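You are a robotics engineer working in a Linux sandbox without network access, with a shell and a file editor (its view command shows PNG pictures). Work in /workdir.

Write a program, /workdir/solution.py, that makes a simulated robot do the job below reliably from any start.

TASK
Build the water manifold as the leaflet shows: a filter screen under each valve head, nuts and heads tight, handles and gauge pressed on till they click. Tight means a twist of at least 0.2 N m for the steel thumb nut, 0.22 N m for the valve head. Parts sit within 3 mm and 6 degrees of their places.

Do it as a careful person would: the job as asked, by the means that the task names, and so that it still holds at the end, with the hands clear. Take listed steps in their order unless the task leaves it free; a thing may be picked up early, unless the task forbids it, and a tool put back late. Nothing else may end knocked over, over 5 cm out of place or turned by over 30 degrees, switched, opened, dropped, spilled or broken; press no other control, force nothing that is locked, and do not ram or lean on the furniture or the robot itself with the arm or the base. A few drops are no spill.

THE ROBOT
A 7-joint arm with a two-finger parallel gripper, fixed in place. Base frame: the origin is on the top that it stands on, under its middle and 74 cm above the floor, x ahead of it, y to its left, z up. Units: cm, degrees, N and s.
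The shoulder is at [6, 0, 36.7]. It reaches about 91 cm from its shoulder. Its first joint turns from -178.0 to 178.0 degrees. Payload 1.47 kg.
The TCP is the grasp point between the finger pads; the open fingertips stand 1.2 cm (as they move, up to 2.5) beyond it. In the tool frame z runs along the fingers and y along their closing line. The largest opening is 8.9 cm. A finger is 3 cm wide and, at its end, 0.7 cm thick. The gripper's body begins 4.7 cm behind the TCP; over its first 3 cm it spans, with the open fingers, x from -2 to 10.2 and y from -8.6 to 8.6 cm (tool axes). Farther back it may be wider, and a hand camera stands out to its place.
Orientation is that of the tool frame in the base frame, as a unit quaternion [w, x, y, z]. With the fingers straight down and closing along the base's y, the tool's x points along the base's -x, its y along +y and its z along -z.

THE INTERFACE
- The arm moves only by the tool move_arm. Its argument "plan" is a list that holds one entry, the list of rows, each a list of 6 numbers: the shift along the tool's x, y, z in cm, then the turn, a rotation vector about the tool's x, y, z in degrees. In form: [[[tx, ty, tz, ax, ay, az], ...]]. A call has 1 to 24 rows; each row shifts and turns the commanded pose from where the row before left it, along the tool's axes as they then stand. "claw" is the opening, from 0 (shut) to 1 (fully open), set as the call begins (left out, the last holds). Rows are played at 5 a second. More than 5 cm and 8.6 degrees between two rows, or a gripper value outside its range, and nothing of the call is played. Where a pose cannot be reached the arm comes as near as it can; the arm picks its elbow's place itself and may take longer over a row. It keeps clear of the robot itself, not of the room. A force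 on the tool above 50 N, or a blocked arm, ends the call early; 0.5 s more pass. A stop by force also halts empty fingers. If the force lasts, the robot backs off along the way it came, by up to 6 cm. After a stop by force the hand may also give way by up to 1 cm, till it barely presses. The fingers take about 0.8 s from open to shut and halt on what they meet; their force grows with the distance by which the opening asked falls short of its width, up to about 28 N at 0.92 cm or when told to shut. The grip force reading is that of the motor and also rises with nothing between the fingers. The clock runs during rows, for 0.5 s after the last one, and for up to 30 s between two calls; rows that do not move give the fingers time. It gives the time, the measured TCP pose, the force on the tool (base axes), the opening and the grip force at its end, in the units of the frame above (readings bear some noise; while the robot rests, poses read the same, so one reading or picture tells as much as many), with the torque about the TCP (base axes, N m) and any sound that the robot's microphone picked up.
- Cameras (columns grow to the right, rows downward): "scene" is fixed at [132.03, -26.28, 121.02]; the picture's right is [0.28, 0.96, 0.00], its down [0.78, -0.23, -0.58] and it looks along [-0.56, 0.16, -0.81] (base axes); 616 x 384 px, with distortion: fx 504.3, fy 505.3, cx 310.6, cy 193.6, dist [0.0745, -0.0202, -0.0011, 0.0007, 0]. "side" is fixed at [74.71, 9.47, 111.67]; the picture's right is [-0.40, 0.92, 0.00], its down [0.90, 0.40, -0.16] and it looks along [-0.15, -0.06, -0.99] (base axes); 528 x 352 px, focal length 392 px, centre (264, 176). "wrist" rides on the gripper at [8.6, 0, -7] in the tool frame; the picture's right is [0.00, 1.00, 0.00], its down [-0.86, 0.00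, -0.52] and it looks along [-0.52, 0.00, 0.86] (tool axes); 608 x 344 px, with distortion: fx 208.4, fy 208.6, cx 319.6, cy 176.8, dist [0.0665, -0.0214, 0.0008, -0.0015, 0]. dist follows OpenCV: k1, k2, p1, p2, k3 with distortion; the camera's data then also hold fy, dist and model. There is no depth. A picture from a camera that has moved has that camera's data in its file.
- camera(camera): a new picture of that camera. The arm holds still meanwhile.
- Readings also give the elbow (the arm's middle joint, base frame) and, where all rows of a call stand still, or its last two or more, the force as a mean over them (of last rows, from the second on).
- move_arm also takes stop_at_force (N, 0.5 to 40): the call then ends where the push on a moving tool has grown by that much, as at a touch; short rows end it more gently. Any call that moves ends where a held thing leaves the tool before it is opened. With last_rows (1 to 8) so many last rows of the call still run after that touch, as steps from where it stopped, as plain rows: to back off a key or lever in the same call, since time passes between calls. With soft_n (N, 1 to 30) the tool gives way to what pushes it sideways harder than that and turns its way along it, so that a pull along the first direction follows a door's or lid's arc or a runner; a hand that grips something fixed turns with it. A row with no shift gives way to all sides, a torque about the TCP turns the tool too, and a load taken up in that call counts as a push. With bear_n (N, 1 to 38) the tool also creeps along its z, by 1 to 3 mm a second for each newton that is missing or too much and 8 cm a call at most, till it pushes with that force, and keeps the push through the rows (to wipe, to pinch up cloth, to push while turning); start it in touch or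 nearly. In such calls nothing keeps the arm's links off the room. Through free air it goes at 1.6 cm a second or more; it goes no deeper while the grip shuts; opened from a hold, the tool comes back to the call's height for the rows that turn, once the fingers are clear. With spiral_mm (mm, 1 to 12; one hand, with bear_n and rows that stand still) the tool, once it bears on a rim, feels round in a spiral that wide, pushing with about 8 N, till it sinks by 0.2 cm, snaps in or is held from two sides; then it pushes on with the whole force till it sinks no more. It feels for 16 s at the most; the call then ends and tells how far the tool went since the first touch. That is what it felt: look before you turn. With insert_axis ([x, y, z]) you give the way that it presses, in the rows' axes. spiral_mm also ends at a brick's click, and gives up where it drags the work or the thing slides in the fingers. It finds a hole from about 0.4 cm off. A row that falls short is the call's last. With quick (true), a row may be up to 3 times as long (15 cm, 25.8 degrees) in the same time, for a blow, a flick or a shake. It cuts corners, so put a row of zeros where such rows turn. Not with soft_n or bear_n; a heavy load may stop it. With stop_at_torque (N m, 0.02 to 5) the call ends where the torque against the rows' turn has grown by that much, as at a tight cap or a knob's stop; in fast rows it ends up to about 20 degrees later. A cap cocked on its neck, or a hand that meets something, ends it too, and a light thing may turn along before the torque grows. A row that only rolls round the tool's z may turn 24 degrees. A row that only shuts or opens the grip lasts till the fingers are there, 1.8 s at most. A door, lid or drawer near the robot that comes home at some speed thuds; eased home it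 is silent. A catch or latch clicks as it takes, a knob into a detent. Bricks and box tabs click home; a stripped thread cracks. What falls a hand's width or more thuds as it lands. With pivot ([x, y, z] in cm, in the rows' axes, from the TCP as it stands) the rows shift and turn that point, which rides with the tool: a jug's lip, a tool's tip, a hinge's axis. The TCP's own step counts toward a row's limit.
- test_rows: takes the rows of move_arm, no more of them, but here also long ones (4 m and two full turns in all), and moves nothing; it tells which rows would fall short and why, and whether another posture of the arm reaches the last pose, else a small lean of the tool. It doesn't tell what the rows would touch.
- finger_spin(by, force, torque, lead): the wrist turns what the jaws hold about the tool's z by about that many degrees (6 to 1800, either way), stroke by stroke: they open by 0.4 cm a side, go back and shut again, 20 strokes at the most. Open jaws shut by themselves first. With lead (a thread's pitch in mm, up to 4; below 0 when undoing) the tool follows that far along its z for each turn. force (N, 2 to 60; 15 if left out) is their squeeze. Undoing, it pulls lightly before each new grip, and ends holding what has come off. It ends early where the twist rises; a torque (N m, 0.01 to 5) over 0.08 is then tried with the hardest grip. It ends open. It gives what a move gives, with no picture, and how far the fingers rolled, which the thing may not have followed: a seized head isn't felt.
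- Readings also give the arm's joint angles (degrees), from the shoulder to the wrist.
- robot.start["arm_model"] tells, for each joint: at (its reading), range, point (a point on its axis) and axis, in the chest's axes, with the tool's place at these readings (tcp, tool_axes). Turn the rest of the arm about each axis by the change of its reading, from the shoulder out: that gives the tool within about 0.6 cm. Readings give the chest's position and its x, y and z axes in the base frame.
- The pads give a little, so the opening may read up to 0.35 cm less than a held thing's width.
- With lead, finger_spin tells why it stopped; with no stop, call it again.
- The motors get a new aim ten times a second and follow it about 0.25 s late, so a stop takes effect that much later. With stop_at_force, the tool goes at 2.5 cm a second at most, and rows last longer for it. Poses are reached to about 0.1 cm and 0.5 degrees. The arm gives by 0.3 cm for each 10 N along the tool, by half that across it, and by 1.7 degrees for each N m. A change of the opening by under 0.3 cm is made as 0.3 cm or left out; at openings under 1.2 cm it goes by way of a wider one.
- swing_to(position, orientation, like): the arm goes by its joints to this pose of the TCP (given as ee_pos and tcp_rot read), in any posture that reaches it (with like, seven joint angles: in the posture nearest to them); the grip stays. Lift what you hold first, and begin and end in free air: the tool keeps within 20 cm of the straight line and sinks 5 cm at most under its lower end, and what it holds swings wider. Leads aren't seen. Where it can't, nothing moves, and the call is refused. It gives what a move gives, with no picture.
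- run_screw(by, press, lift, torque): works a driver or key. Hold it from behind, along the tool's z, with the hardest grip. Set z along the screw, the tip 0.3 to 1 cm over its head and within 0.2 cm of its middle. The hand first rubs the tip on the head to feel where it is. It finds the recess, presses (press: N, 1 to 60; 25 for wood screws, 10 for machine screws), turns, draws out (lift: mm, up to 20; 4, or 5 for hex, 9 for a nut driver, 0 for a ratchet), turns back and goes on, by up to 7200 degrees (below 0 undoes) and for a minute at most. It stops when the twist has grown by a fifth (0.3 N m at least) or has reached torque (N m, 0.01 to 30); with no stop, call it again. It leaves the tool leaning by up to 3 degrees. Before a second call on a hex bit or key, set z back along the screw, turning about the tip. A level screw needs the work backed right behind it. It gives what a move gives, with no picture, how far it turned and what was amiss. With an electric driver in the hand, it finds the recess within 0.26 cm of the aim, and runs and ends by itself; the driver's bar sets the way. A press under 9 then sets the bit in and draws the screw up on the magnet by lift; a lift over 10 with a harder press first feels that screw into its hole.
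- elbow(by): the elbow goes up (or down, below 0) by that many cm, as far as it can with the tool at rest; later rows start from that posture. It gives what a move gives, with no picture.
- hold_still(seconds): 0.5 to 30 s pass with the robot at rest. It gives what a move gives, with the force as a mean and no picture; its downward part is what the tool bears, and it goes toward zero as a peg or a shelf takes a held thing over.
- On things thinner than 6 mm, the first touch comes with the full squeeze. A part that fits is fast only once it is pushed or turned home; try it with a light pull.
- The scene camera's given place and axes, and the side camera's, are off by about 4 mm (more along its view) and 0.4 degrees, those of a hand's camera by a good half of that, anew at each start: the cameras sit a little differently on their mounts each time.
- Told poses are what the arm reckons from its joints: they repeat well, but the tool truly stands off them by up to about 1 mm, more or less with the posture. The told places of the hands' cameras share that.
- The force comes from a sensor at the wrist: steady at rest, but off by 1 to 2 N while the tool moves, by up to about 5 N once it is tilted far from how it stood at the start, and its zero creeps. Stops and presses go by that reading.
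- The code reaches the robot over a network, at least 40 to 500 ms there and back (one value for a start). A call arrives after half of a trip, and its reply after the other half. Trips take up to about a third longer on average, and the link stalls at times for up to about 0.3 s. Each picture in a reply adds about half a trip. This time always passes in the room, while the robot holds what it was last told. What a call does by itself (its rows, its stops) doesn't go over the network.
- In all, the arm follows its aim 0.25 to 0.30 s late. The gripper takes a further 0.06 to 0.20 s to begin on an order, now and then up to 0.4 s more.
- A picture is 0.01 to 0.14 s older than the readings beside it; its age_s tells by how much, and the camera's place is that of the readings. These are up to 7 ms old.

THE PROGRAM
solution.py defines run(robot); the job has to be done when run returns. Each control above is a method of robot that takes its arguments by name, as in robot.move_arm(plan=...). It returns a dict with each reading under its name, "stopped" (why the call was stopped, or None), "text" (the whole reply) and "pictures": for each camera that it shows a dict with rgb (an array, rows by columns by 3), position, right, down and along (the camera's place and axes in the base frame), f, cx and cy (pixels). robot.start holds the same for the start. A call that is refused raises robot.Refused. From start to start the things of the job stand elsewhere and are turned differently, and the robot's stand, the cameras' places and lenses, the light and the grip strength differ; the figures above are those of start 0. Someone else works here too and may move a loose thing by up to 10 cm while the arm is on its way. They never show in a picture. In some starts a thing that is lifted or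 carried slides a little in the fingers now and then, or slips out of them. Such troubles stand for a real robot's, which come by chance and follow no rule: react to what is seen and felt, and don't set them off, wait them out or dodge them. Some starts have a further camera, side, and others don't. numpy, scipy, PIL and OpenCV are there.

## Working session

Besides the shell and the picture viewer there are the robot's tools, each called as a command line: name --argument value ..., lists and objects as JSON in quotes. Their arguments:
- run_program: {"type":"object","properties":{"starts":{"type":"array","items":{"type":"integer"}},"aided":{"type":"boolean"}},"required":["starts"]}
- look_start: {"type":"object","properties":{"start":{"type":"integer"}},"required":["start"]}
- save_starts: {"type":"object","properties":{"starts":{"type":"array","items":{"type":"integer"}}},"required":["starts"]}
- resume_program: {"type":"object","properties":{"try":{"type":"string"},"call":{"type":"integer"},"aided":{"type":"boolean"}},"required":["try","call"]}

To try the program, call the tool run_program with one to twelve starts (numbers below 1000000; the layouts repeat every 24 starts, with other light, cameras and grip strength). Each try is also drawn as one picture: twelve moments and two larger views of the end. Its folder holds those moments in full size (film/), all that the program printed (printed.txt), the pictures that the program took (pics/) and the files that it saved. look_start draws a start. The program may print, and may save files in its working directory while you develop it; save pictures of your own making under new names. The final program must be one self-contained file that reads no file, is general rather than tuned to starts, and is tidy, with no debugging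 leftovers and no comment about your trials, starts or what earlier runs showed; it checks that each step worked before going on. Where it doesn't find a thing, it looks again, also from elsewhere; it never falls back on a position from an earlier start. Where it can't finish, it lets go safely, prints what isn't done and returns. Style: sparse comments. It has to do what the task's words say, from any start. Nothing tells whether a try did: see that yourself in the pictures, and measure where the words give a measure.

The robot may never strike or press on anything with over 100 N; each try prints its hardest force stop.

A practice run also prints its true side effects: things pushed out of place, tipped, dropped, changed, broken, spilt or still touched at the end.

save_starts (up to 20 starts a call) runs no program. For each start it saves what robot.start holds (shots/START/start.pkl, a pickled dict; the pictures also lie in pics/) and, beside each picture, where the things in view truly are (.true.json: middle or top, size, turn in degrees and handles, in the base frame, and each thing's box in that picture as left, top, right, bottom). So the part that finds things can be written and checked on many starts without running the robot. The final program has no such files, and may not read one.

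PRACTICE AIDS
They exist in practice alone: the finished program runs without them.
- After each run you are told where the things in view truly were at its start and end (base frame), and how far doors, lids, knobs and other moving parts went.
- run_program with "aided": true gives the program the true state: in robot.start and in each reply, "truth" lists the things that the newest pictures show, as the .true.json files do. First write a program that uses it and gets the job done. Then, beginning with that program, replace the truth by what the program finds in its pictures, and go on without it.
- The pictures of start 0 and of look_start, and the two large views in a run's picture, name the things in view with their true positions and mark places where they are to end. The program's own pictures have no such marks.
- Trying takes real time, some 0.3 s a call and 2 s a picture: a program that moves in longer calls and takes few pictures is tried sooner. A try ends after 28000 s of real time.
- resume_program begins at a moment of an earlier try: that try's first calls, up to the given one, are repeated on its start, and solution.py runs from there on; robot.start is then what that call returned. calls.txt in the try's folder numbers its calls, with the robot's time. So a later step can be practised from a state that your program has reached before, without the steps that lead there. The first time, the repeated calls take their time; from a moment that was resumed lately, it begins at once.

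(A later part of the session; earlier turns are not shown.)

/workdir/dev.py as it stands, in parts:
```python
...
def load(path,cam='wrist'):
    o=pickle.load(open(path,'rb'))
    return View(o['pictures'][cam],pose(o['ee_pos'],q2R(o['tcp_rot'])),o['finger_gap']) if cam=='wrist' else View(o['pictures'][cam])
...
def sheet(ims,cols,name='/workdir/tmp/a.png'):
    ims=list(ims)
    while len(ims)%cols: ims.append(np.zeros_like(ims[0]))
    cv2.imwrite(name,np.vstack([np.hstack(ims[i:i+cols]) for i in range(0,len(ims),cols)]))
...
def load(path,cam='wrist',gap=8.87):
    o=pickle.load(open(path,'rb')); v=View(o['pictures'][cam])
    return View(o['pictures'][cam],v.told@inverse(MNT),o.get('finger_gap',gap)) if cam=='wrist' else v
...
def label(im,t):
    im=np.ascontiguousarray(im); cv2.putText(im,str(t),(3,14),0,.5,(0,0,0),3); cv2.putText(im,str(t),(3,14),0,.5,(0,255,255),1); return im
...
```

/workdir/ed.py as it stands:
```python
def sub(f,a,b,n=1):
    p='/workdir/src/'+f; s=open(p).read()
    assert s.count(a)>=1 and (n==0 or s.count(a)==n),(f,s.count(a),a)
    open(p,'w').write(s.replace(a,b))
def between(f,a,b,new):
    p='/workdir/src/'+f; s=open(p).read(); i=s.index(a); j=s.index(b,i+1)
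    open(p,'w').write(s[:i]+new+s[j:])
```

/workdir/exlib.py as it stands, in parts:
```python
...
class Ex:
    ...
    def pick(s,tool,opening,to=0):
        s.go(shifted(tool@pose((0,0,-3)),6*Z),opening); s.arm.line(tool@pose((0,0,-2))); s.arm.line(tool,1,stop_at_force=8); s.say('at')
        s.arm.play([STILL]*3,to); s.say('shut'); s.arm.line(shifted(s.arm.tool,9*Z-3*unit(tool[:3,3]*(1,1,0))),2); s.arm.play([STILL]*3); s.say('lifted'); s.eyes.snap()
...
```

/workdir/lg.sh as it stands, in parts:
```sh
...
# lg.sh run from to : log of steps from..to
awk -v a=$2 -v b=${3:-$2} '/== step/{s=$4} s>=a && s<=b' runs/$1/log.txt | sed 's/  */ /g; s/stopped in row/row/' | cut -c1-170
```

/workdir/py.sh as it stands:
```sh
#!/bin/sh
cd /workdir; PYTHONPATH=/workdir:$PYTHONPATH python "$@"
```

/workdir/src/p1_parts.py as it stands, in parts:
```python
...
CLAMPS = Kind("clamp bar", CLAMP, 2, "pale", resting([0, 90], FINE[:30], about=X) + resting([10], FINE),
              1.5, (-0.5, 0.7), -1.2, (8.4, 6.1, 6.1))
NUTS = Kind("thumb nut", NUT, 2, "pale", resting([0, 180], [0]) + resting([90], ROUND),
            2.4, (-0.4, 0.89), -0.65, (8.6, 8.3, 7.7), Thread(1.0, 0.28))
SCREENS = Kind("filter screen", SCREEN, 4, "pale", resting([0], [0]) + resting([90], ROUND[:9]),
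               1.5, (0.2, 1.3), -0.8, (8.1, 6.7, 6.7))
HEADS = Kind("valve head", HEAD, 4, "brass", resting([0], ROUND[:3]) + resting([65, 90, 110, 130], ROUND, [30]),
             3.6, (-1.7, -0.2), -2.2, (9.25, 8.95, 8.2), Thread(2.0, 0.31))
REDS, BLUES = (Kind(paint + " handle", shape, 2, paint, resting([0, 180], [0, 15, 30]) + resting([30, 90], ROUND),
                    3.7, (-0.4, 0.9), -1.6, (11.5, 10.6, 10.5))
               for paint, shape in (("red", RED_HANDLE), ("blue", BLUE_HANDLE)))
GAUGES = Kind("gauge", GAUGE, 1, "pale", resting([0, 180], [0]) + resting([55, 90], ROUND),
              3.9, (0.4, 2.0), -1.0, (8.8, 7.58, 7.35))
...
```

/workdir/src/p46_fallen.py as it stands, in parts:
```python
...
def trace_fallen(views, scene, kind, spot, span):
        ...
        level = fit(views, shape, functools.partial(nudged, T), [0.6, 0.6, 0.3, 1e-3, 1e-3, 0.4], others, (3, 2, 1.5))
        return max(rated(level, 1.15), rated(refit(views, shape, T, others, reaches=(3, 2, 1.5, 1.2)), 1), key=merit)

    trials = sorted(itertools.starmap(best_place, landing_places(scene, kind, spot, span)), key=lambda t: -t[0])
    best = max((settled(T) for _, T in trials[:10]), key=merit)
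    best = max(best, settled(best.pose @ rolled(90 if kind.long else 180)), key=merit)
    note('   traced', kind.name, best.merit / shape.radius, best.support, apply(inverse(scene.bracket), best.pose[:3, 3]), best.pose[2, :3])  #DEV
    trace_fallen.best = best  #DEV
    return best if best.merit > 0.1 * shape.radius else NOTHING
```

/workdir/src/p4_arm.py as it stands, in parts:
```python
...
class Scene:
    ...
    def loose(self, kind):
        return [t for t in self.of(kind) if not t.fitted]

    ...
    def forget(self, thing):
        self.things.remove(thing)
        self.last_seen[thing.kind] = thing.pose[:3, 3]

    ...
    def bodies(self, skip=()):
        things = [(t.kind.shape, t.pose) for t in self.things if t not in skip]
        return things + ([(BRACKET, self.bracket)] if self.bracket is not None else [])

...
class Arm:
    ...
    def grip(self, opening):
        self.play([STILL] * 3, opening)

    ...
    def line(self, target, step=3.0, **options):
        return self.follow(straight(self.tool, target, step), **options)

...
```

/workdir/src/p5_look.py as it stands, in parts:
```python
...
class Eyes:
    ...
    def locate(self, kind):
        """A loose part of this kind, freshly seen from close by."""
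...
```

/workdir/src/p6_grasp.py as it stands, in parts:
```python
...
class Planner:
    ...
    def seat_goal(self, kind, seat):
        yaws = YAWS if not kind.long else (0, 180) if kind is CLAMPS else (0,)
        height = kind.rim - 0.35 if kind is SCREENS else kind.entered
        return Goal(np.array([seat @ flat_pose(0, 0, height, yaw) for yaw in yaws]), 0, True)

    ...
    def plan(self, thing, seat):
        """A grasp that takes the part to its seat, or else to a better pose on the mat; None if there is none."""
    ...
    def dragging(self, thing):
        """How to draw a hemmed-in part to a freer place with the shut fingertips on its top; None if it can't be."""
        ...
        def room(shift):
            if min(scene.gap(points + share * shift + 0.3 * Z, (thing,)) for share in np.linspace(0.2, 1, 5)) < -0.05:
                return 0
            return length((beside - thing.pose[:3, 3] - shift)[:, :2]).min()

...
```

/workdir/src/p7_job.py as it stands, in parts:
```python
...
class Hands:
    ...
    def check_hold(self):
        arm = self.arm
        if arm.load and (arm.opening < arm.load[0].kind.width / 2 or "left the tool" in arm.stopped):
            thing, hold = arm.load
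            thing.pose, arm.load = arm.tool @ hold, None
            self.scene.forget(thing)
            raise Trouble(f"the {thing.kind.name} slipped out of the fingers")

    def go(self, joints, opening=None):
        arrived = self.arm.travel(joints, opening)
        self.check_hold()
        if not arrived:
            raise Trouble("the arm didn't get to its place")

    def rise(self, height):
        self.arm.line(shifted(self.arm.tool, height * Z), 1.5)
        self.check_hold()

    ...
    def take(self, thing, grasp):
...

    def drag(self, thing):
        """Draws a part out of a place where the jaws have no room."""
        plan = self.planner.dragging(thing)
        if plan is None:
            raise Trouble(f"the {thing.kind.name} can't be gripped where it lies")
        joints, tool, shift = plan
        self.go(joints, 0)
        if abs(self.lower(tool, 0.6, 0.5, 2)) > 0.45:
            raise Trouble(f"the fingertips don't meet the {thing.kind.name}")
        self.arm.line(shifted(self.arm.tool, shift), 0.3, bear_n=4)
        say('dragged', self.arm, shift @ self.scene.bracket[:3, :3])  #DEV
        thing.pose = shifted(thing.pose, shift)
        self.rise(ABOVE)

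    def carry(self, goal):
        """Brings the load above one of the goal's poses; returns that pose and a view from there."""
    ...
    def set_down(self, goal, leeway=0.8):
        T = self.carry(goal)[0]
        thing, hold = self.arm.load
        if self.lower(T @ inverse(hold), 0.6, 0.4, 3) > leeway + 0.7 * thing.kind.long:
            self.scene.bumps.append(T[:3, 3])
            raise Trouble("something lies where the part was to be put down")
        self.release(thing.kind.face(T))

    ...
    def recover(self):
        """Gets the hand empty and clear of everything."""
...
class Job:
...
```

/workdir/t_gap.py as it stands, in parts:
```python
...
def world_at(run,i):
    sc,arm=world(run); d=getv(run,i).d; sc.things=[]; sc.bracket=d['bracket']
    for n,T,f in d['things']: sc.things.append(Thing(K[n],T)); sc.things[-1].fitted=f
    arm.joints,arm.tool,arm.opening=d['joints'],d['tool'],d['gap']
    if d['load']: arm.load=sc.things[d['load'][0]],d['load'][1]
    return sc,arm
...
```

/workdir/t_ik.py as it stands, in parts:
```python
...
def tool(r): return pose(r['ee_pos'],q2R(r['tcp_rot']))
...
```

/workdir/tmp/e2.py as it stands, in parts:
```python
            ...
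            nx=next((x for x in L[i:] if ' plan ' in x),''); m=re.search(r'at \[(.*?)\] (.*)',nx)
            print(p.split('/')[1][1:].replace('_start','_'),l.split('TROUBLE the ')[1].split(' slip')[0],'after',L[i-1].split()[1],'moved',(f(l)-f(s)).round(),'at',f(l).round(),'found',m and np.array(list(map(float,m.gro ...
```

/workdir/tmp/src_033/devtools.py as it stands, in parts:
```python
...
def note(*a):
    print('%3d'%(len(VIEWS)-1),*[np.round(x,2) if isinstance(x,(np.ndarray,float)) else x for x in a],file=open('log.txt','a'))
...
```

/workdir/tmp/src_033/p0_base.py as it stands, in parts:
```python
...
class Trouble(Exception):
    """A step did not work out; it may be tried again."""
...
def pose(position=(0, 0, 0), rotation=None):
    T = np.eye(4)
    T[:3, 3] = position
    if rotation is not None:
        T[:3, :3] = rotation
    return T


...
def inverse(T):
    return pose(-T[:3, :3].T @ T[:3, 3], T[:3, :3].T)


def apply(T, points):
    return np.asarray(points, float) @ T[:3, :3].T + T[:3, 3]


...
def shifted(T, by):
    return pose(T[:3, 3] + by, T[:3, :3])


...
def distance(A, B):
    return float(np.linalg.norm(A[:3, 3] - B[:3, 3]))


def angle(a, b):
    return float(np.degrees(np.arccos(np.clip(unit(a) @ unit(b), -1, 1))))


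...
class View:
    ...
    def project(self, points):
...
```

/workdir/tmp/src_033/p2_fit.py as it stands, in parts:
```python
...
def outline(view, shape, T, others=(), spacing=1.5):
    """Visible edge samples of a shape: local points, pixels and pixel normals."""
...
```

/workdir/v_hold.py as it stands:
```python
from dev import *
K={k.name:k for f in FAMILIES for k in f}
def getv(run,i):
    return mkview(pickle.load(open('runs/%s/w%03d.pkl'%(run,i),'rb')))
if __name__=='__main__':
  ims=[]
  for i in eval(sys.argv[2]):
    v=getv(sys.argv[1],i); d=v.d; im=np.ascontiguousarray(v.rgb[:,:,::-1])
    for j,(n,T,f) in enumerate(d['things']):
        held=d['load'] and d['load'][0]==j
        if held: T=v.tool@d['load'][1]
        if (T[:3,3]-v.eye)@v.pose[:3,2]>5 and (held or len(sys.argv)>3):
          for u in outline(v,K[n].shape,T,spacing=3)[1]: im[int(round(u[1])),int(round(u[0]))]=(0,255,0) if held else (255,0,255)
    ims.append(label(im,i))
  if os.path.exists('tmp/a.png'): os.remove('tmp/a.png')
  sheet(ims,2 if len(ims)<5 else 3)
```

```bash
cd /workdir; cat > tmp/e.py <<'EOF'
from ed import *
sub('p46_fallen.py','best.merit > 0.1 * shape.radius','best.merit > 0.115 * shape.radius')
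sub('p6_grasp.py','- shift)[:, :2]).min()','- shift)[:, :2]).min(initial=6)')
between('p7_job.py','    def drag(self, thing):','        self.go(joints, 0)','''    def drag(self, thing, joints, tool, shift):
        """Draws a part out of a place where the jaws have no room."""
        thing.missed.clear()
''')
EOF
./py.sh tmp/e.py; cat ed.py; grep -n "def drag(" -A14 src/p7_job.py; grep -n "def mount" -A24 src/p7_job.py | cut -c1-130
```

```text
def sub(f,a,b,n=1):
    p='/workdir/src/'+f; s=open(p).read()
    assert s.count(a)>=1 and (n==0 or s.count(a)==n),(f,s.count(a),a)
    open(p,'w').write(s.replace(a,b))
def between(f,a,b,new):
    p='/workdir/src/'+f; s=open(p).read(); i=s.index(a); j=s.index(b,i+1)
    open(p,'w').write(s[:i]+new+s[j:])
75:    def drag(self, thing, joints, tool, shift):
76-        """Draws a part out of a place where the jaws have no room."""
77-        thing.missed.clear()
78-        self.go(joints, 0)
79-        if abs(self.lower(tool, 0.6, 0.5, 2)) > 0.45:
80-            raise Trouble(f"the fingertips don't meet the {thing.kind.name}")
81-        self.arm.line(shifted(self.arm.tool, shift), 0.3, bear_n=4)
82-        say('dragged', self.arm, shift @ self.scene.bracket[:3, :3])  #DEV
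83-        thing.pose = shifted(thing.pose, shift)
84-        self.rise(ABOVE)
85-
86-    def carry(self, goal):
87-        """Brings the load above one of the goal's poses; returns that pose and a view from there."""
88-        placing = self.planner.placing(*self.arm.load, goal, self.arm.joints)
89-        if placing is None:
295:    def mount(self, kind, seat):
296-        scene, hands, clicks = self.scene, self.hands, self.arm.clicks
297-        hands.turned, brought = 0, False
298-        probe(self, kind, seat)  #DEV
299-        for _ in range(14):
300-            thing = None
301-            try:
302-                thing = brought and self.eyes.examine(kind, seat) or self.eyes.locate(kind)
303-                if not sits(kind, inverse(scene.bracket @ seat) @ thing.pose):
304-                    grasp = self.planner.plan(thing, scene.bracket @ seat)
305-                    if grasp is None:
306-                        hands.drag(thing)
307-                        continue
308-                    note('  plan', grasp.cost, 'final' if grasp.goal.final else angle(grasp.goal.poses[0][:3, 2], Z), 'tilt', 
309-                    hands.take(thing, grasp)
310-                    if not grasp.goal.final:
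311-                        hands.set_down(grasp.goal)
312-                        continue
313-                    brought = True
314-                    hands.insert(seat)
315-                    fault(self, kind, seat)  #DEV
316-                if kind.thread:
317-                    hands.tighten(thing, seat)
318-                elif kind in (REDS, BLUES, GAUGES):
319-                    hands.press(thing, seat, clicks)
```

```bash
cd /workdir; cat > tmp/e.py <<'EOF'
from ed import *
between('p7_job.py','                    grasp = self.planner.plan(thing','                    brought = True','''                    if not self.pick(thing, seat):
                        continue
''')
sub('p7_job.py','''    def mount(self, kind, seat):''','''    def pick(self, thing, seat):
        """Takes the part as its seat needs it, or else brings it into a better pose; tells whether it is held."""
        grasp = self.planner.plan(thing, self.scene.bracket @ seat)
        if (grasp is None or len(thing.missed) > 2) and (dragging := self.planner.dragging(thing)):
            self.hands.drag(thing, *dragging)
            return False
        if grasp is None:
            raise Trouble(f"the {thing.kind.name} can't be gripped where it lies")
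        note('  plan', grasp.cost, 'final' if grasp.goal.final else angle(grasp.goal.poses[0][:3, 2], Z), 'tilt', angle(grasp.tool[:3, 2], -Z), 'open', grasp.opening, 'at', apply(inverse(self.scene.bracket), thing.pose[:3, 3]), angle(thing.pose[:3, 2], Z))  #DEV
        self.hands.take(thing, grasp)
        if not grasp.goal.final:
            self.hands.set_down(grasp.goal)
        return grasp.goal.final

    def mount(self, kind, seat):''')
EOF
./py.sh tmp/e.py; cat > f5.py <<'EOF'
DONE=set(); RNG=[None]; FAILED=[]; _mount=Job.mount
def _drop(job,kind,seat):
    H=job.hands; arm=job.arm; sc=job.scene; rng=RNG[0]
    for _ in range(4):
        th=job.eyes.locate(kind)
        if job.pick(th,seat): break
    else: return
    H.carry(job.planner.seat_goal(kind,sc.bracket@seat)); C=arm.tool@arm.load[1]
    p=apply(sc.bracket,(rng.uniform(-10,10),rng.uniform(-8,8),C[2,3]+1.5*(kind is GAUGES)))
    H.rise(1.5*(kind is GAUGES)); arm.line(shifted(arm.tool,(p-C[:3,3])*(1,1,0)),stop_at_force=5); H.check_hold()
    th.pose=arm.tool@arm.load[1]; arm.load=None; arm.grip(kind.width+2); H.rise(4); sc.forget(th)
    note('FAULT',kind.name,apply(inverse(sc.bracket),p))
def mount(job,kind,seat):
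    if RNG[0] is None: RNG[0]=np.random.default_rng(int(abs(job.scene.bracket[0,3])*1000))
    if kind is SCREENS or any(distance(seat,s)<1 for s in FAILED): return
    try:
        if RNG[0].random()<{CLAMPS:.4,NUTS:.5,HEADS:.5,REDS:.3,BLUES:.3,GAUGES:.8}.get(kind,0): _drop(job,kind,seat)
    except Trouble as e: note('injection trouble',str(e)); job.hands.recover()
    except Hopeless: pass
    try: _mount(job,kind,seat)
    except Hopeless as e: FAILED.append(seat); note('SKIP',str(e)); _print('SKIP',e)
Job.mount=mount
_print=print
def print(*a,**k):
    if k: _print(*a,**k)
EOF
./mk.sh f5.py
```

```text
(no output)
```

run_program --starts '[200,201,204,205,207,209]' --aided true

```text
start 200: the program ran to its end; ended at 2985 s after 851 calls; force stops 0; side effects: none; picture: runs/035_start200/film.png
truly, at the start (base frame, cm): manifold bracket middle [50.0, 2.6, 4.5], turned 133.0 degrees; hot water bar middle [62.9, -25.4, 3.4], turned 133.0 degrees; cold water bar middle [70.9, -20.5, 3.4], turned -55.0 degrees; clamp bar middle [77.4, -18.3, 1.9], turned -137.0 degrees; clamp bar middle [81.0, -17.6, 1.9], turned 44.0 degrees; filter screen middle [36.3, -0.3, 2.5], turned 121.0 degrees; filter screen middle [41.5, 33.2, 2.5], turned -82.0 degrees; filter screen middle [45.1, 28.5, 2.5], turned -73.0 degrees; filter screen middle [28.7, 33.3, 2.5], turned -157.0 degrees; steel thumb nut middle [72.2, 0.1, 2.1], turned 176.0 degrees; steel thumb nut middle [71.0, 11.8, 0.9], turned 108.0 degrees; valve head middle [33.7, 30.0, 2.8], turned 95.0 degrees; valve head middle [27.5, 25.2, 2.8], turned 46.0 degrees; valve head middle [39.8, 21.7, 2.8], turned -55.0 degrees; valve head middle [26.1, 39.8, 1.4], turned -26.0 degrees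; red valve handle middle [31.1, 14.8, 2.1], turned -1.0 degrees
truly, at the end (base frame, cm): manifold bracket middle [50.0, 2.6, 4.5], turned 134.0 degrees; hot water bar middle [46.8, -0.4, 4.6], turned 134.0 degrees; cold water bar middle [53.2, 5.7, 4.6], turned 133.0 degrees; clamp bar middle [42.6, 9.8, 6.1], turned -47.0 degrees; clamp bar middle [56.8, -5.2, 6.1], turned -47.0 degrees; filter screen middle [36.3, -0.3, 2.5], turned 121.0 degrees; filter screen middle [41.5, 33.2, 2.5], turned -82.0 degrees; filter screen middle [45.1, 28.5, 2.5], turned -73.0 degrees; filter screen middle [28.7, 33.3, 2.5], turned -157.0 degrees; steel thumb nut middle [42.5, 9.7, 7.7], turned 81.0 degrees; steel thumb nut middle [56.7, -5.2, 7.7], turned -147.0 degrees; valve head middle [49.0, 9.3, 8.2], turned -62.0 degrees; valve head middle [50.2, -4.7, 8.2], turned 104.0 degrees; valve head middle [42.6, 3.2, 8.2], turned -62.0 degrees; valve head middle [49.6, 2.2, 3.3], turned -113.0 degrees; red valve handle middle [54.9, -2.2, 2.6], turned 153.0 degrees
SKIP the valve head can't be fitted
SKIP the red handle can't be fitted

start 201: the program ran to its end; ended at 2544 s after 874 calls; force stops 0; side effects: none; picture: runs/035_start201/film.png
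truly, at the start (base frame, cm): manifold bracket middle [33.1, -32.4, 4.5], turned 83.0 degrees; hot water bar middle [19.2, -70.5, 3.1], turned 90.0 degrees; cold water bar middle [27.7, -61.1, 3.4], turned 83.0 degrees; clamp bar middle [32.7, -56.6, 1.9], turned -9.0 degrees; clamp bar middle [36.9, -74.5, 1.9], turned -116.0 degrees; filter screen middle [48.0, -40.3, 2.5], turned 41.0 degrees; filter screen middle [48.5, -32.0, 2.5], turned -57.0 degrees; filter screen middle [52.1, -2.5, 2.5], turned -10.0 degrees; filter screen middle [37.8, 13.3, 1.3], turned 108.0 degrees; steel thumb nut middle [44.1, -40.3, 2.1], turned -9.0 degrees; steel thumb nut middle [45.3, -64.1, 2.1], turned -67.0 degrees; valve head middle [51.1, -15.6, 2.8], turned -8.0 degrees; valve head middle [51.5, -9.0, 2.8], turned 177.0 degrees; valve head middle [42.2, -2.0, 2.8], turned 59.0 degrees; valve head middle [35.4, 3.5, 2.8], turned 33.0 degrees; red valve handle middle [32.7, -7.6, 2.1], turned 63.0 degrees
truly, at the end (base frame, cm): manifold bracket middle [33.2, -32.5, 4.5], turned 83.0 degrees; hot water bar middle [28.8, -32.0, 4.6], turned 83.0 degrees; cold water bar middle [37.6, -33.1, 4.6], turned 83.0 degrees; clamp bar middle [33.9, -22.3, 6.1], turned 83.0 degrees; clamp bar middle [31.3, -42.6, 6.1], turned -97.0 degrees; filter screen middle [48.0, -40.3, 2.5], turned 41.0 degrees; filter screen middle [48.5, -32.0, 2.5], turned -57.0 degrees; filter screen middle [52.1, -2.6, 2.5], turned -10.0 degrees; filter screen middle [37.8, 13.3, 1.3], turned 108.0 degrees; steel thumb nut middle [33.9, -22.2, 7.7], turned 0.0 degrees; steel thumb nut middle [31.4, -42.6, 7.7], turned 99.0 degrees; valve head middle [29.0, -26.5, 8.2], turned 174.0 degrees; valve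 head middle [27.6, -37.4, 8.2], turned 172.0 degrees; valve head middle [36.4, -38.5, 8.2], turned 113.0 degrees; valve head middle [37.7, -27.6, 8.2], turned 113.0 degrees; red valve handle middle [27.6, -37.4, 10.5], turned 22.0 degrees

start 204: the program ran to its end; ended at 2428 s after 818 calls; force stops 0; side effects: none; picture: runs/035_start204/film.png
truly, at the start (base frame, cm): manifold bracket middle [49.3, 3.9, 4.5], turned 129.0 degrees; hot water bar middle [60.0, -25.1, 3.4], turned 129.0 degrees; cold water bar middle [66.2, -20.1, 3.4], turned 129.0 degrees; clamp bar middle [78.4, -22.3, 1.9], turned 25.0 degrees; clamp bar middle [78.9, -16.0, 1.9], turned -141.0 degrees; filter screen middle [32.5, 3.0, 2.5], turned -46.0 degrees; filter screen middle [44.7, 36.9, 2.5], turned -87.0 degrees; filter screen middle [54.9, 29.9, 0.7], turned -49.0 degrees; filter screen middle [29.1, 37.8, 2.5], turned 30.0 degrees; steel thumb nut middle [76.1, -3.8, 2.1], turned -138.0 degrees; steel thumb nut middle [69.4, -3.7, 2.1], turned -57.0 degrees; valve head middle [40.1, 31.4, 2.8], turned -101.0 degrees; valve head middle [45.1, 24.3, 2.8], turned 3.0 degrees; valve head middle [40.1, 18.3, 2.8], turned -139.0 degrees; valve head middle [39.8, 41.8, 2.8], turned 55.0 degrees; red valve handle middle [34.2, 15.6, 2.1], turned 111.0 degrees
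truly, at the end (base frame, cm): manifold bracket middle [49.3, 3.9, 4.5], turned 129.0 degrees; hot water bar middle [45.9, 1.1, 4.6], turned 129.0 degrees; cold water bar middle [52.8, 6.6, 4.6], turned 129.0 degrees; clamp bar middle [42.5, 11.7, 6.1], turned 129.0 degrees; clamp bar middle [55.4, -4.5, 6.1], turned 129.0 degrees; filter screen middle [32.6, 3.0, 2.5], turned -46.0 degrees; filter screen middle [44.8, 36.9, 2.5], turned -87.0 degrees; filter screen middle [54.9, 29.9, 0.7], turned -49.0 degrees; filter screen middle [29.1, 37.8, 2.5], turned 30.0 degrees; steel thumb nut middle [55.4, -4.4, 7.7], turned 153.0 degrees; steel thumb nut middle [42.5, 11.6, 7.7], turned -45.0 degrees; valve head middle [49.0, 10.6, 8.2], turned 69.0 degrees; valve head middle [48.9, -3.5, 8.2], turned -141.0 degrees; valve head middle [42.1, 5.1, 8.2], turned -66.0 degrees; valve head middle [36.6, 2.5, 2.6], turned 41.0 degrees; red valve handle middle [42.1, 5.1, 10.5], turned 99.0 degrees
SKIP the valve head can't be fitted

start 205: the program ran to its end; ended at 2469 s after 949 calls; force stops 0; side effects: mani gauge on the floor; picture: runs/035_start205/film.png
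truly, at the start (base frame, cm): manifold bracket middle [51.1, 6.3, 4.5], turned 140.0 degrees; hot water bar middle [67.0, -20.1, 3.4], turned 140.0 degrees; cold water bar middle [72.2, -14.0, 3.4], turned 140.0 degrees; clamp bar middle [80.6, -11.3, 1.9], turned -130.0 degrees; clamp bar middle [83.8, -7.5, 1.9], turned -130.0 degrees; filter screen middle [44.1, 34.2, 2.5], turned -130.0 degrees; filter screen middle [33.2, 29.6, 2.5], turned -170.0 degrees; filter screen middle [40.2, 25.1, 2.5], turned 130.0 degrees; filter screen middle [17.3, 30.0, 2.5], turned -1.0 degrees; steel thumb nut middle [52.6, -12.2, 2.1], turned 99.0 degrees; steel thumb nut middle [74.7, 8.3, 2.1], turned 174.0 degrees; valve head middle [61.1, 20.2, 2.8], turned 110.0 degrees; valve head middle [39.4, 39.8, 2.5], turned -40.0 degrees; valve head middle [31.8, 49.2, 1.6], turned -118.0 degrees; valve head middle [21.1, 43.4, 1.4], turned 155.0 degrees; red valve handle middle [21.5, 17.0, 2.1], turned 63.0 degrees
truly, at the end (base frame, cm): manifold bracket middle [51.0, 6.3, 4.5], turned 140.0 degrees; hot water bar middle [48.2, 3.0, 4.6], turned 140.0 degrees; cold water bar middle [53.9, 9.6, 4.6], turned 140.0 degrees; clamp bar middle [42.9, 12.6, 6.1], turned 140.0 degrees; clamp bar middle [58.6, -0.8, 6.1], turned 141.0 degrees; filter screen middle [44.1, 34.2, 2.5], turned -130.0 degrees; filter screen middle [33.2, 29.6, 2.5], turned -170.0 degrees; filter screen middle [40.2, 25.1, 2.5], turned 130.0 degrees; filter screen middle [17.3, 30.0, 2.5], turned -1.0 degrees; steel thumb nut middle [58.6, -0.7, 7.7], turned -8.0 degrees; steel thumb nut middle [42.8, 12.5, 7.7], turned 63.0 degrees; valve head middle [43.8, 10.2, 4.4], turned 112.0 degrees; valve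 head middle [52.0, -1.0, 8.2], turned -145.0 degrees; valve head middle [49.4, 12.7, 8.2], turned 5.0 degrees; valve head middle [43.6, 6.1, 8.2], turned 170.0 degrees; red valve handle middle [52.0, -1.0, 10.5], turned 21.0 degrees
SKIP no valve head is to be found
SKIP no gauge is to be found

start 207: the program ran to its end; ended at 2002 s after 722 calls; force stops 0; side effects: none; picture: runs/035_start207/film.png
truly, at the start (base frame, cm): manifold bracket middle [33.1, -30.6, 4.5], turned 92.0 degrees; hot water bar middle [24.2, -60.1, 3.4], turned 92.0 degrees; cold water bar middle [32.1, -59.8, 3.4], turned 92.0 degrees; clamp bar middle [41.9, -61.1, 1.9], turned -113.0 degrees; clamp bar middle [45.7, -72.6, 1.8], turned 26.0 degrees; filter screen middle [51.0, -44.7, 2.5], turned -55.0 degrees; filter screen middle [20.2, -17.0, 2.5], turned -105.0 degrees; filter screen middle [39.3, 0.8, 2.5], turned -150.0 degrees; filter screen middle [37.0, 4.6, 2.5], turned 52.0 degrees; steel thumb nut middle [50.8, -54.1, 2.1], turned -101.0 degrees; steel thumb nut middle [45.4, -38.5, 2.1], turned 23.0 degrees; valve head middle [45.8, -32.4, 2.8], turned 93.0 degrees; valve head middle [50.8, -15.6, 2.1], turned -86.0 degrees; valve head middle [46.6, -5.6, 2.8], turned -91.0 degrees; valve head middle [42.0, 6.9, 2.8], turned -41.0 degrees; red valve handle middle [26.3, -11.6, 2.1], turned 2.0 degrees
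truly, at the end (base frame, cm): manifold bracket middle [33.1, -30.6, 4.5], turned 92.0 degrees; hot water bar middle [28.7, -30.8, 4.6], turned 92.0 degrees; cold water bar middle [37.5, -30.4, 4.6], turned 92.0 degrees; clamp bar middle [32.2, -20.3, 6.1], turned 93.0 degrees; clamp bar middle [32.9, -40.8, 6.1], turned -88.0 degrees; filter screen middle [51.0, -44.7, 2.5], turned -55.0 degrees; filter screen middle [20.2, -17.0, 2.5], turned -105.0 degrees; filter screen middle [39.3, 0.8, 2.5], turned -150.0 degrees; filter screen middle [37.0, 4.6, 2.5], turned 52.0 degrees; steel thumb nut middle [32.9, -40.9, 7.7], turned 113.0 degrees; steel thumb nut middle [32.2, -20.3, 7.7], turned 1.0 degrees; valve head middle [32.7, -28.7, 3.3], turned 1.0 degrees; valve head middle [28.0, -25.3, 8.2], turned -132.0 degrees; valve head middle [28.4, -36.3, 8.2], turned -118.0 degrees; valve head middle [36.8, -25.0, 8.2], turned -118.0 degrees; red valve handle middle [28.0, -25.3, 10.5], turned -22.0 degrees
SKIP the valve head can't be fitted

start 209: the program ran to its end; ended at 2804 s after 907 calls; force stops 0; side effects: none; picture: runs/035_start209/film.png
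truly, at the start (base frame, cm): manifold bracket middle [56.2, 0.2, 4.5], turned 134.0 degrees; hot water bar middle [69.4, -27.7, 3.4], turned 134.0 degrees; cold water bar middle [75.1, -22.2, 3.4], turned 134.0 degrees; clamp bar middle [83.8, -20.4, 1.9], turned -136.0 degrees; clamp bar middle [85.3, -15.1, 1.9], turned -140.0 degrees; filter screen middle [48.0, 21.4, 2.5], turned -113.0 degrees; filter screen middle [45.7, 35.6, 2.5], turned -119.0 degrees; filter screen middle [44.6, 19.7, 2.5], turned 74.0 degrees; filter screen middle [28.4, 33.1, 1.3], turned 123.0 degrees; steel thumb nut middle [84.0, -5.5, 2.1], turned 145.0 degrees; steel thumb nut middle [74.8, -5.5, 2.1], turned 2.0 degrees; valve head middle [45.3, -8.2, 2.8], turned 53.0 degrees; valve head middle [59.4, 21.7, 2.8], turned 150.0 degrees; valve head middle [48.5, 30.0, 2.8], turned 140.0 degrees; valve head middle [40.3, 39.0, 2.8], turned 22.0 degrees; red valve handle middle [39.1, 10.2, 2.1], turned -54.0 degrees
truly, at the end (base frame, cm): manifold bracket middle [56.2, 0.2, 4.5], turned 134.0 degrees; hot water bar middle [53.1, -2.9, 4.6], turned 134.0 degrees; cold water bar middle [59.4, 3.2, 4.6], turned 134.0 degrees; clamp bar middle [62.9, -7.6, 6.1], turned 133.0 degrees; clamp bar middle [48.6, 7.3, 6.1], turned 131.0 degrees; filter screen middle [48.0, 21.4, 2.5], turned -113.0 degrees; filter screen middle [45.7, 35.6, 2.5], turned -119.0 degrees; filter screen middle [44.7, 19.7, 2.5], turned 74.0 degrees; filter screen middle [28.4, 33.1, 1.3], turned 123.0 degrees; steel thumb nut middle [63.0, -7.6, 7.7], turned 180.0 degrees; steel thumb nut middle [48.6, 7.2, 7.7], turned -20.0 degrees; valve head middle [55.5, 0.2, 3.3], turned 96.0 degrees; valve head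 middle [48.9, 0.7, 8.2], turned -76.0 degrees; valve head middle [56.5, -7.2, 8.2], turned 149.0 degrees; valve head middle [55.2, 6.8, 8.2], turned -60.0 degrees; red valve handle middle [48.9, 0.7, 10.5], turned -76.0 degrees
SKIP the valve head can't be fitted
SKIP the gauge can't be fitted
```

```bash
cd /workdir; for s in 200 201 204 205 207 209; do echo "== $s"; grep "FAULT\|SKIP\|TROUBLE\|dragged" runs/035_start$s/log.txt | sed 's/  */ /g; s/ t [0-9.]* B.*//; s/TROUBLE the//' | awk '{n=$1; $1=""; if($0==p){c++} else {if(p!="")printf "%s%s%s;", pn, p, (c>1?" x"c:""); p=$0; pn=n; c=1}} END{print pn p}' | sed 's/valve //g; s/where it lies//g; s/thumb //g; s/\[[^]]*\]//g'; done
```

```text
== 200
29 FAULT clamp bar ;114 FAULT head ;119 dragged  x2;123 dragged  x2;127 dragged ;131 dragged  x4;143 dragged ;147 head can't be gripped  x15;187 SKIP the head can't be fitted;192 FAULT red handle ;197 red handle can't be gripped  x15;232 SKIP the red handle can't be fitted;244 FAULT gauge ;250 fingers don't get round the gauge
== 201
35 FAULT clamp bar ;49 FAULT nut ;69 FAULT nut ;74 dragged ;104 fingers don't get round the nut;108 dragged ;172 FAULT head ;205 FAULT head ;262 FAULT gauge 
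== 204
28 part can't be put there as it is held;43 FAULT clamp bar ;69 FAULT nut ;104 head slipped out of the fingers;146 FAULT head ;151 dragged  x4;167 dragged  x2;178 head doesn't sit well in the jaws;180 dragged  x7;212 SKIP the head can't be fitted
== 205
35 FAULT clamp bar ;51 FAULT nut ;56 dragged ;58 dragged  x2;100 FAULT head ;261 SKIP no head is to be found;266 FAULT red handle ;295 FAULT gauge ;346 SKIP no gauge is to be found
== 207
53 FAULT nut ;58 dragged ;85 FAULT head ;90 dragged ;92 dragged ;94 head can't be gripped  x15;160 SKIP the head can't be fitted;165 FAULT red handle ;194 FAULT gauge ;205 gauge slipped out of the fingers
== 209
37 FAULT clamp bar ;61 FAULT nut ;102 FAULT head ;117 dragged ;146 FAULT head ;169 head can't be gripped ;187 dragged ;195 head can't be gripped  x14;239 SKIP the head can't be fitted;265 FAULT gauge ;270 gauge can't be gripped  x14;300 SKIP the gauge can't be fitted
```

```bash
cd /workdir; cat > v_near.py <<'EOF'
from t_gap import *
ims=[]
for run,idx,name in eval(sys.argv[1]):
  for i in idx:
    v=getv(run,i); sc,arm=world_at(run,idx[-1]+1); im=np.ascontiguousarray(v.rgb[:,:,::-1])
    L=sorted(sc.loose(K[name]),key=lambda t:distance(t.pose,sc.bracket))[:1]; c=sc.bracket[:3,3]+4*Z
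    for th in L:
        c=th.pose[:3,3]
        for u in outline(v,th.kind.shape,th.pose,sc.bodies((th,)),spacing=4)[1]: im[int(round(u[1])),int(round(u[0]))]=(0,255,0)
        if i==idx[0]: print(run,np.round(apply(inverse(sc.bracket),c),2),np.round(th.pose[:3,2]@sc.bracket[:3,:3],2))
    c=np.clip(v.project(c),75,v.size-75).astype(int)
    ims.append(label(cv2.resize(im[c[1]-75:c[1]+75,c[0]-75:c[0]+75],None,fx=1.7,fy=1.7),run[-3:]+':%d'%i))
if os.path.exists('tmp/a.png'): os.remove('tmp/a.png')
sheet(ims,6)
EOF
H="'valve head'"; python v_near.py "[('035_start200',[118,119],$H),('035_start200',[146,147],$H),('035_start204',[150,151],$H),('035_start204',[179,180],$H),('035_start205',[101,102],$H),('035_start207',[89,90],$H),('035_start207',[93,94],$H),('035_start209',[116,117],$H),('035_start209',[194,195],$H),('035_start200',[196,197],'red handle'),('035_start209',[269,270],'gauge'),('035_start205',[296,297],'gauge')]"; grep -A22 "FAULT valve" runs/035_start205/log.txt | sed 's/  */ /g' | cut -c1-110 | head -8
```

```text
035_start200 [-0.6  0.   4.2] [0. 0. 1.]
035_start200 [0.  0.1 3.2] [ 0.9  0.4 -0. ]
035_start204 [ 2.8 14.   2.6] [-0.8  0.5 -0.3]
035_start204 [ 2.9 12.1  2.6] [-0.8  0.4 -0.3]
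035_start205 [ 30.5 -18.7   2.5] [0.  0.9 0.5]
035_start207 [1.9 0.2 3.1] [ 0.9 -0.  -0.3]
035_start207 [ 1.9 -0.2  3.3] [ 1. -0. -0.]
035_start209 [ 1.1 -0.2  3. ] [-0.8 -0.5 -0.3]
035_start209 [ 0.6 -0.2  3.2] [-0.8 -0.6 -0. ]
035_start200 [-6.9 -0.6  2.6] [0. 0. 1.]
035_start209 [5.2 0.7 3.5] [ 0.7 -0.7 -0. ]
100 FAULT valve head [ 7.53 -1.73 13.84]
100 search valve head 0
103 traced valve head 0.09 0.33 [ 7.46 -0.85 3.09] [-0.79 -0.14 -0.6 ]
105 forget valve head [34.6 47.36 1.9 ] 0.06
107 inspect valve head 4 0.18 0.34 valve head e head [0.04 0.09 0.02] tilt 76/74
107 plan 11.1 0.0 tilt 44.09 open 6.0 at [ 30.47 -18.58 2.08] 74.09
108 recheck [ 0.03 -0.04 0. ] 0.32 e head [0.01 0.12 0.02] tilt 76/74
108 lower 0.12 [0.07 0.1 ] t 1012.5 B [ 30.43 -18.47 3.82] F [-0.5, 0.2, 0.6] gap 5.95 
```

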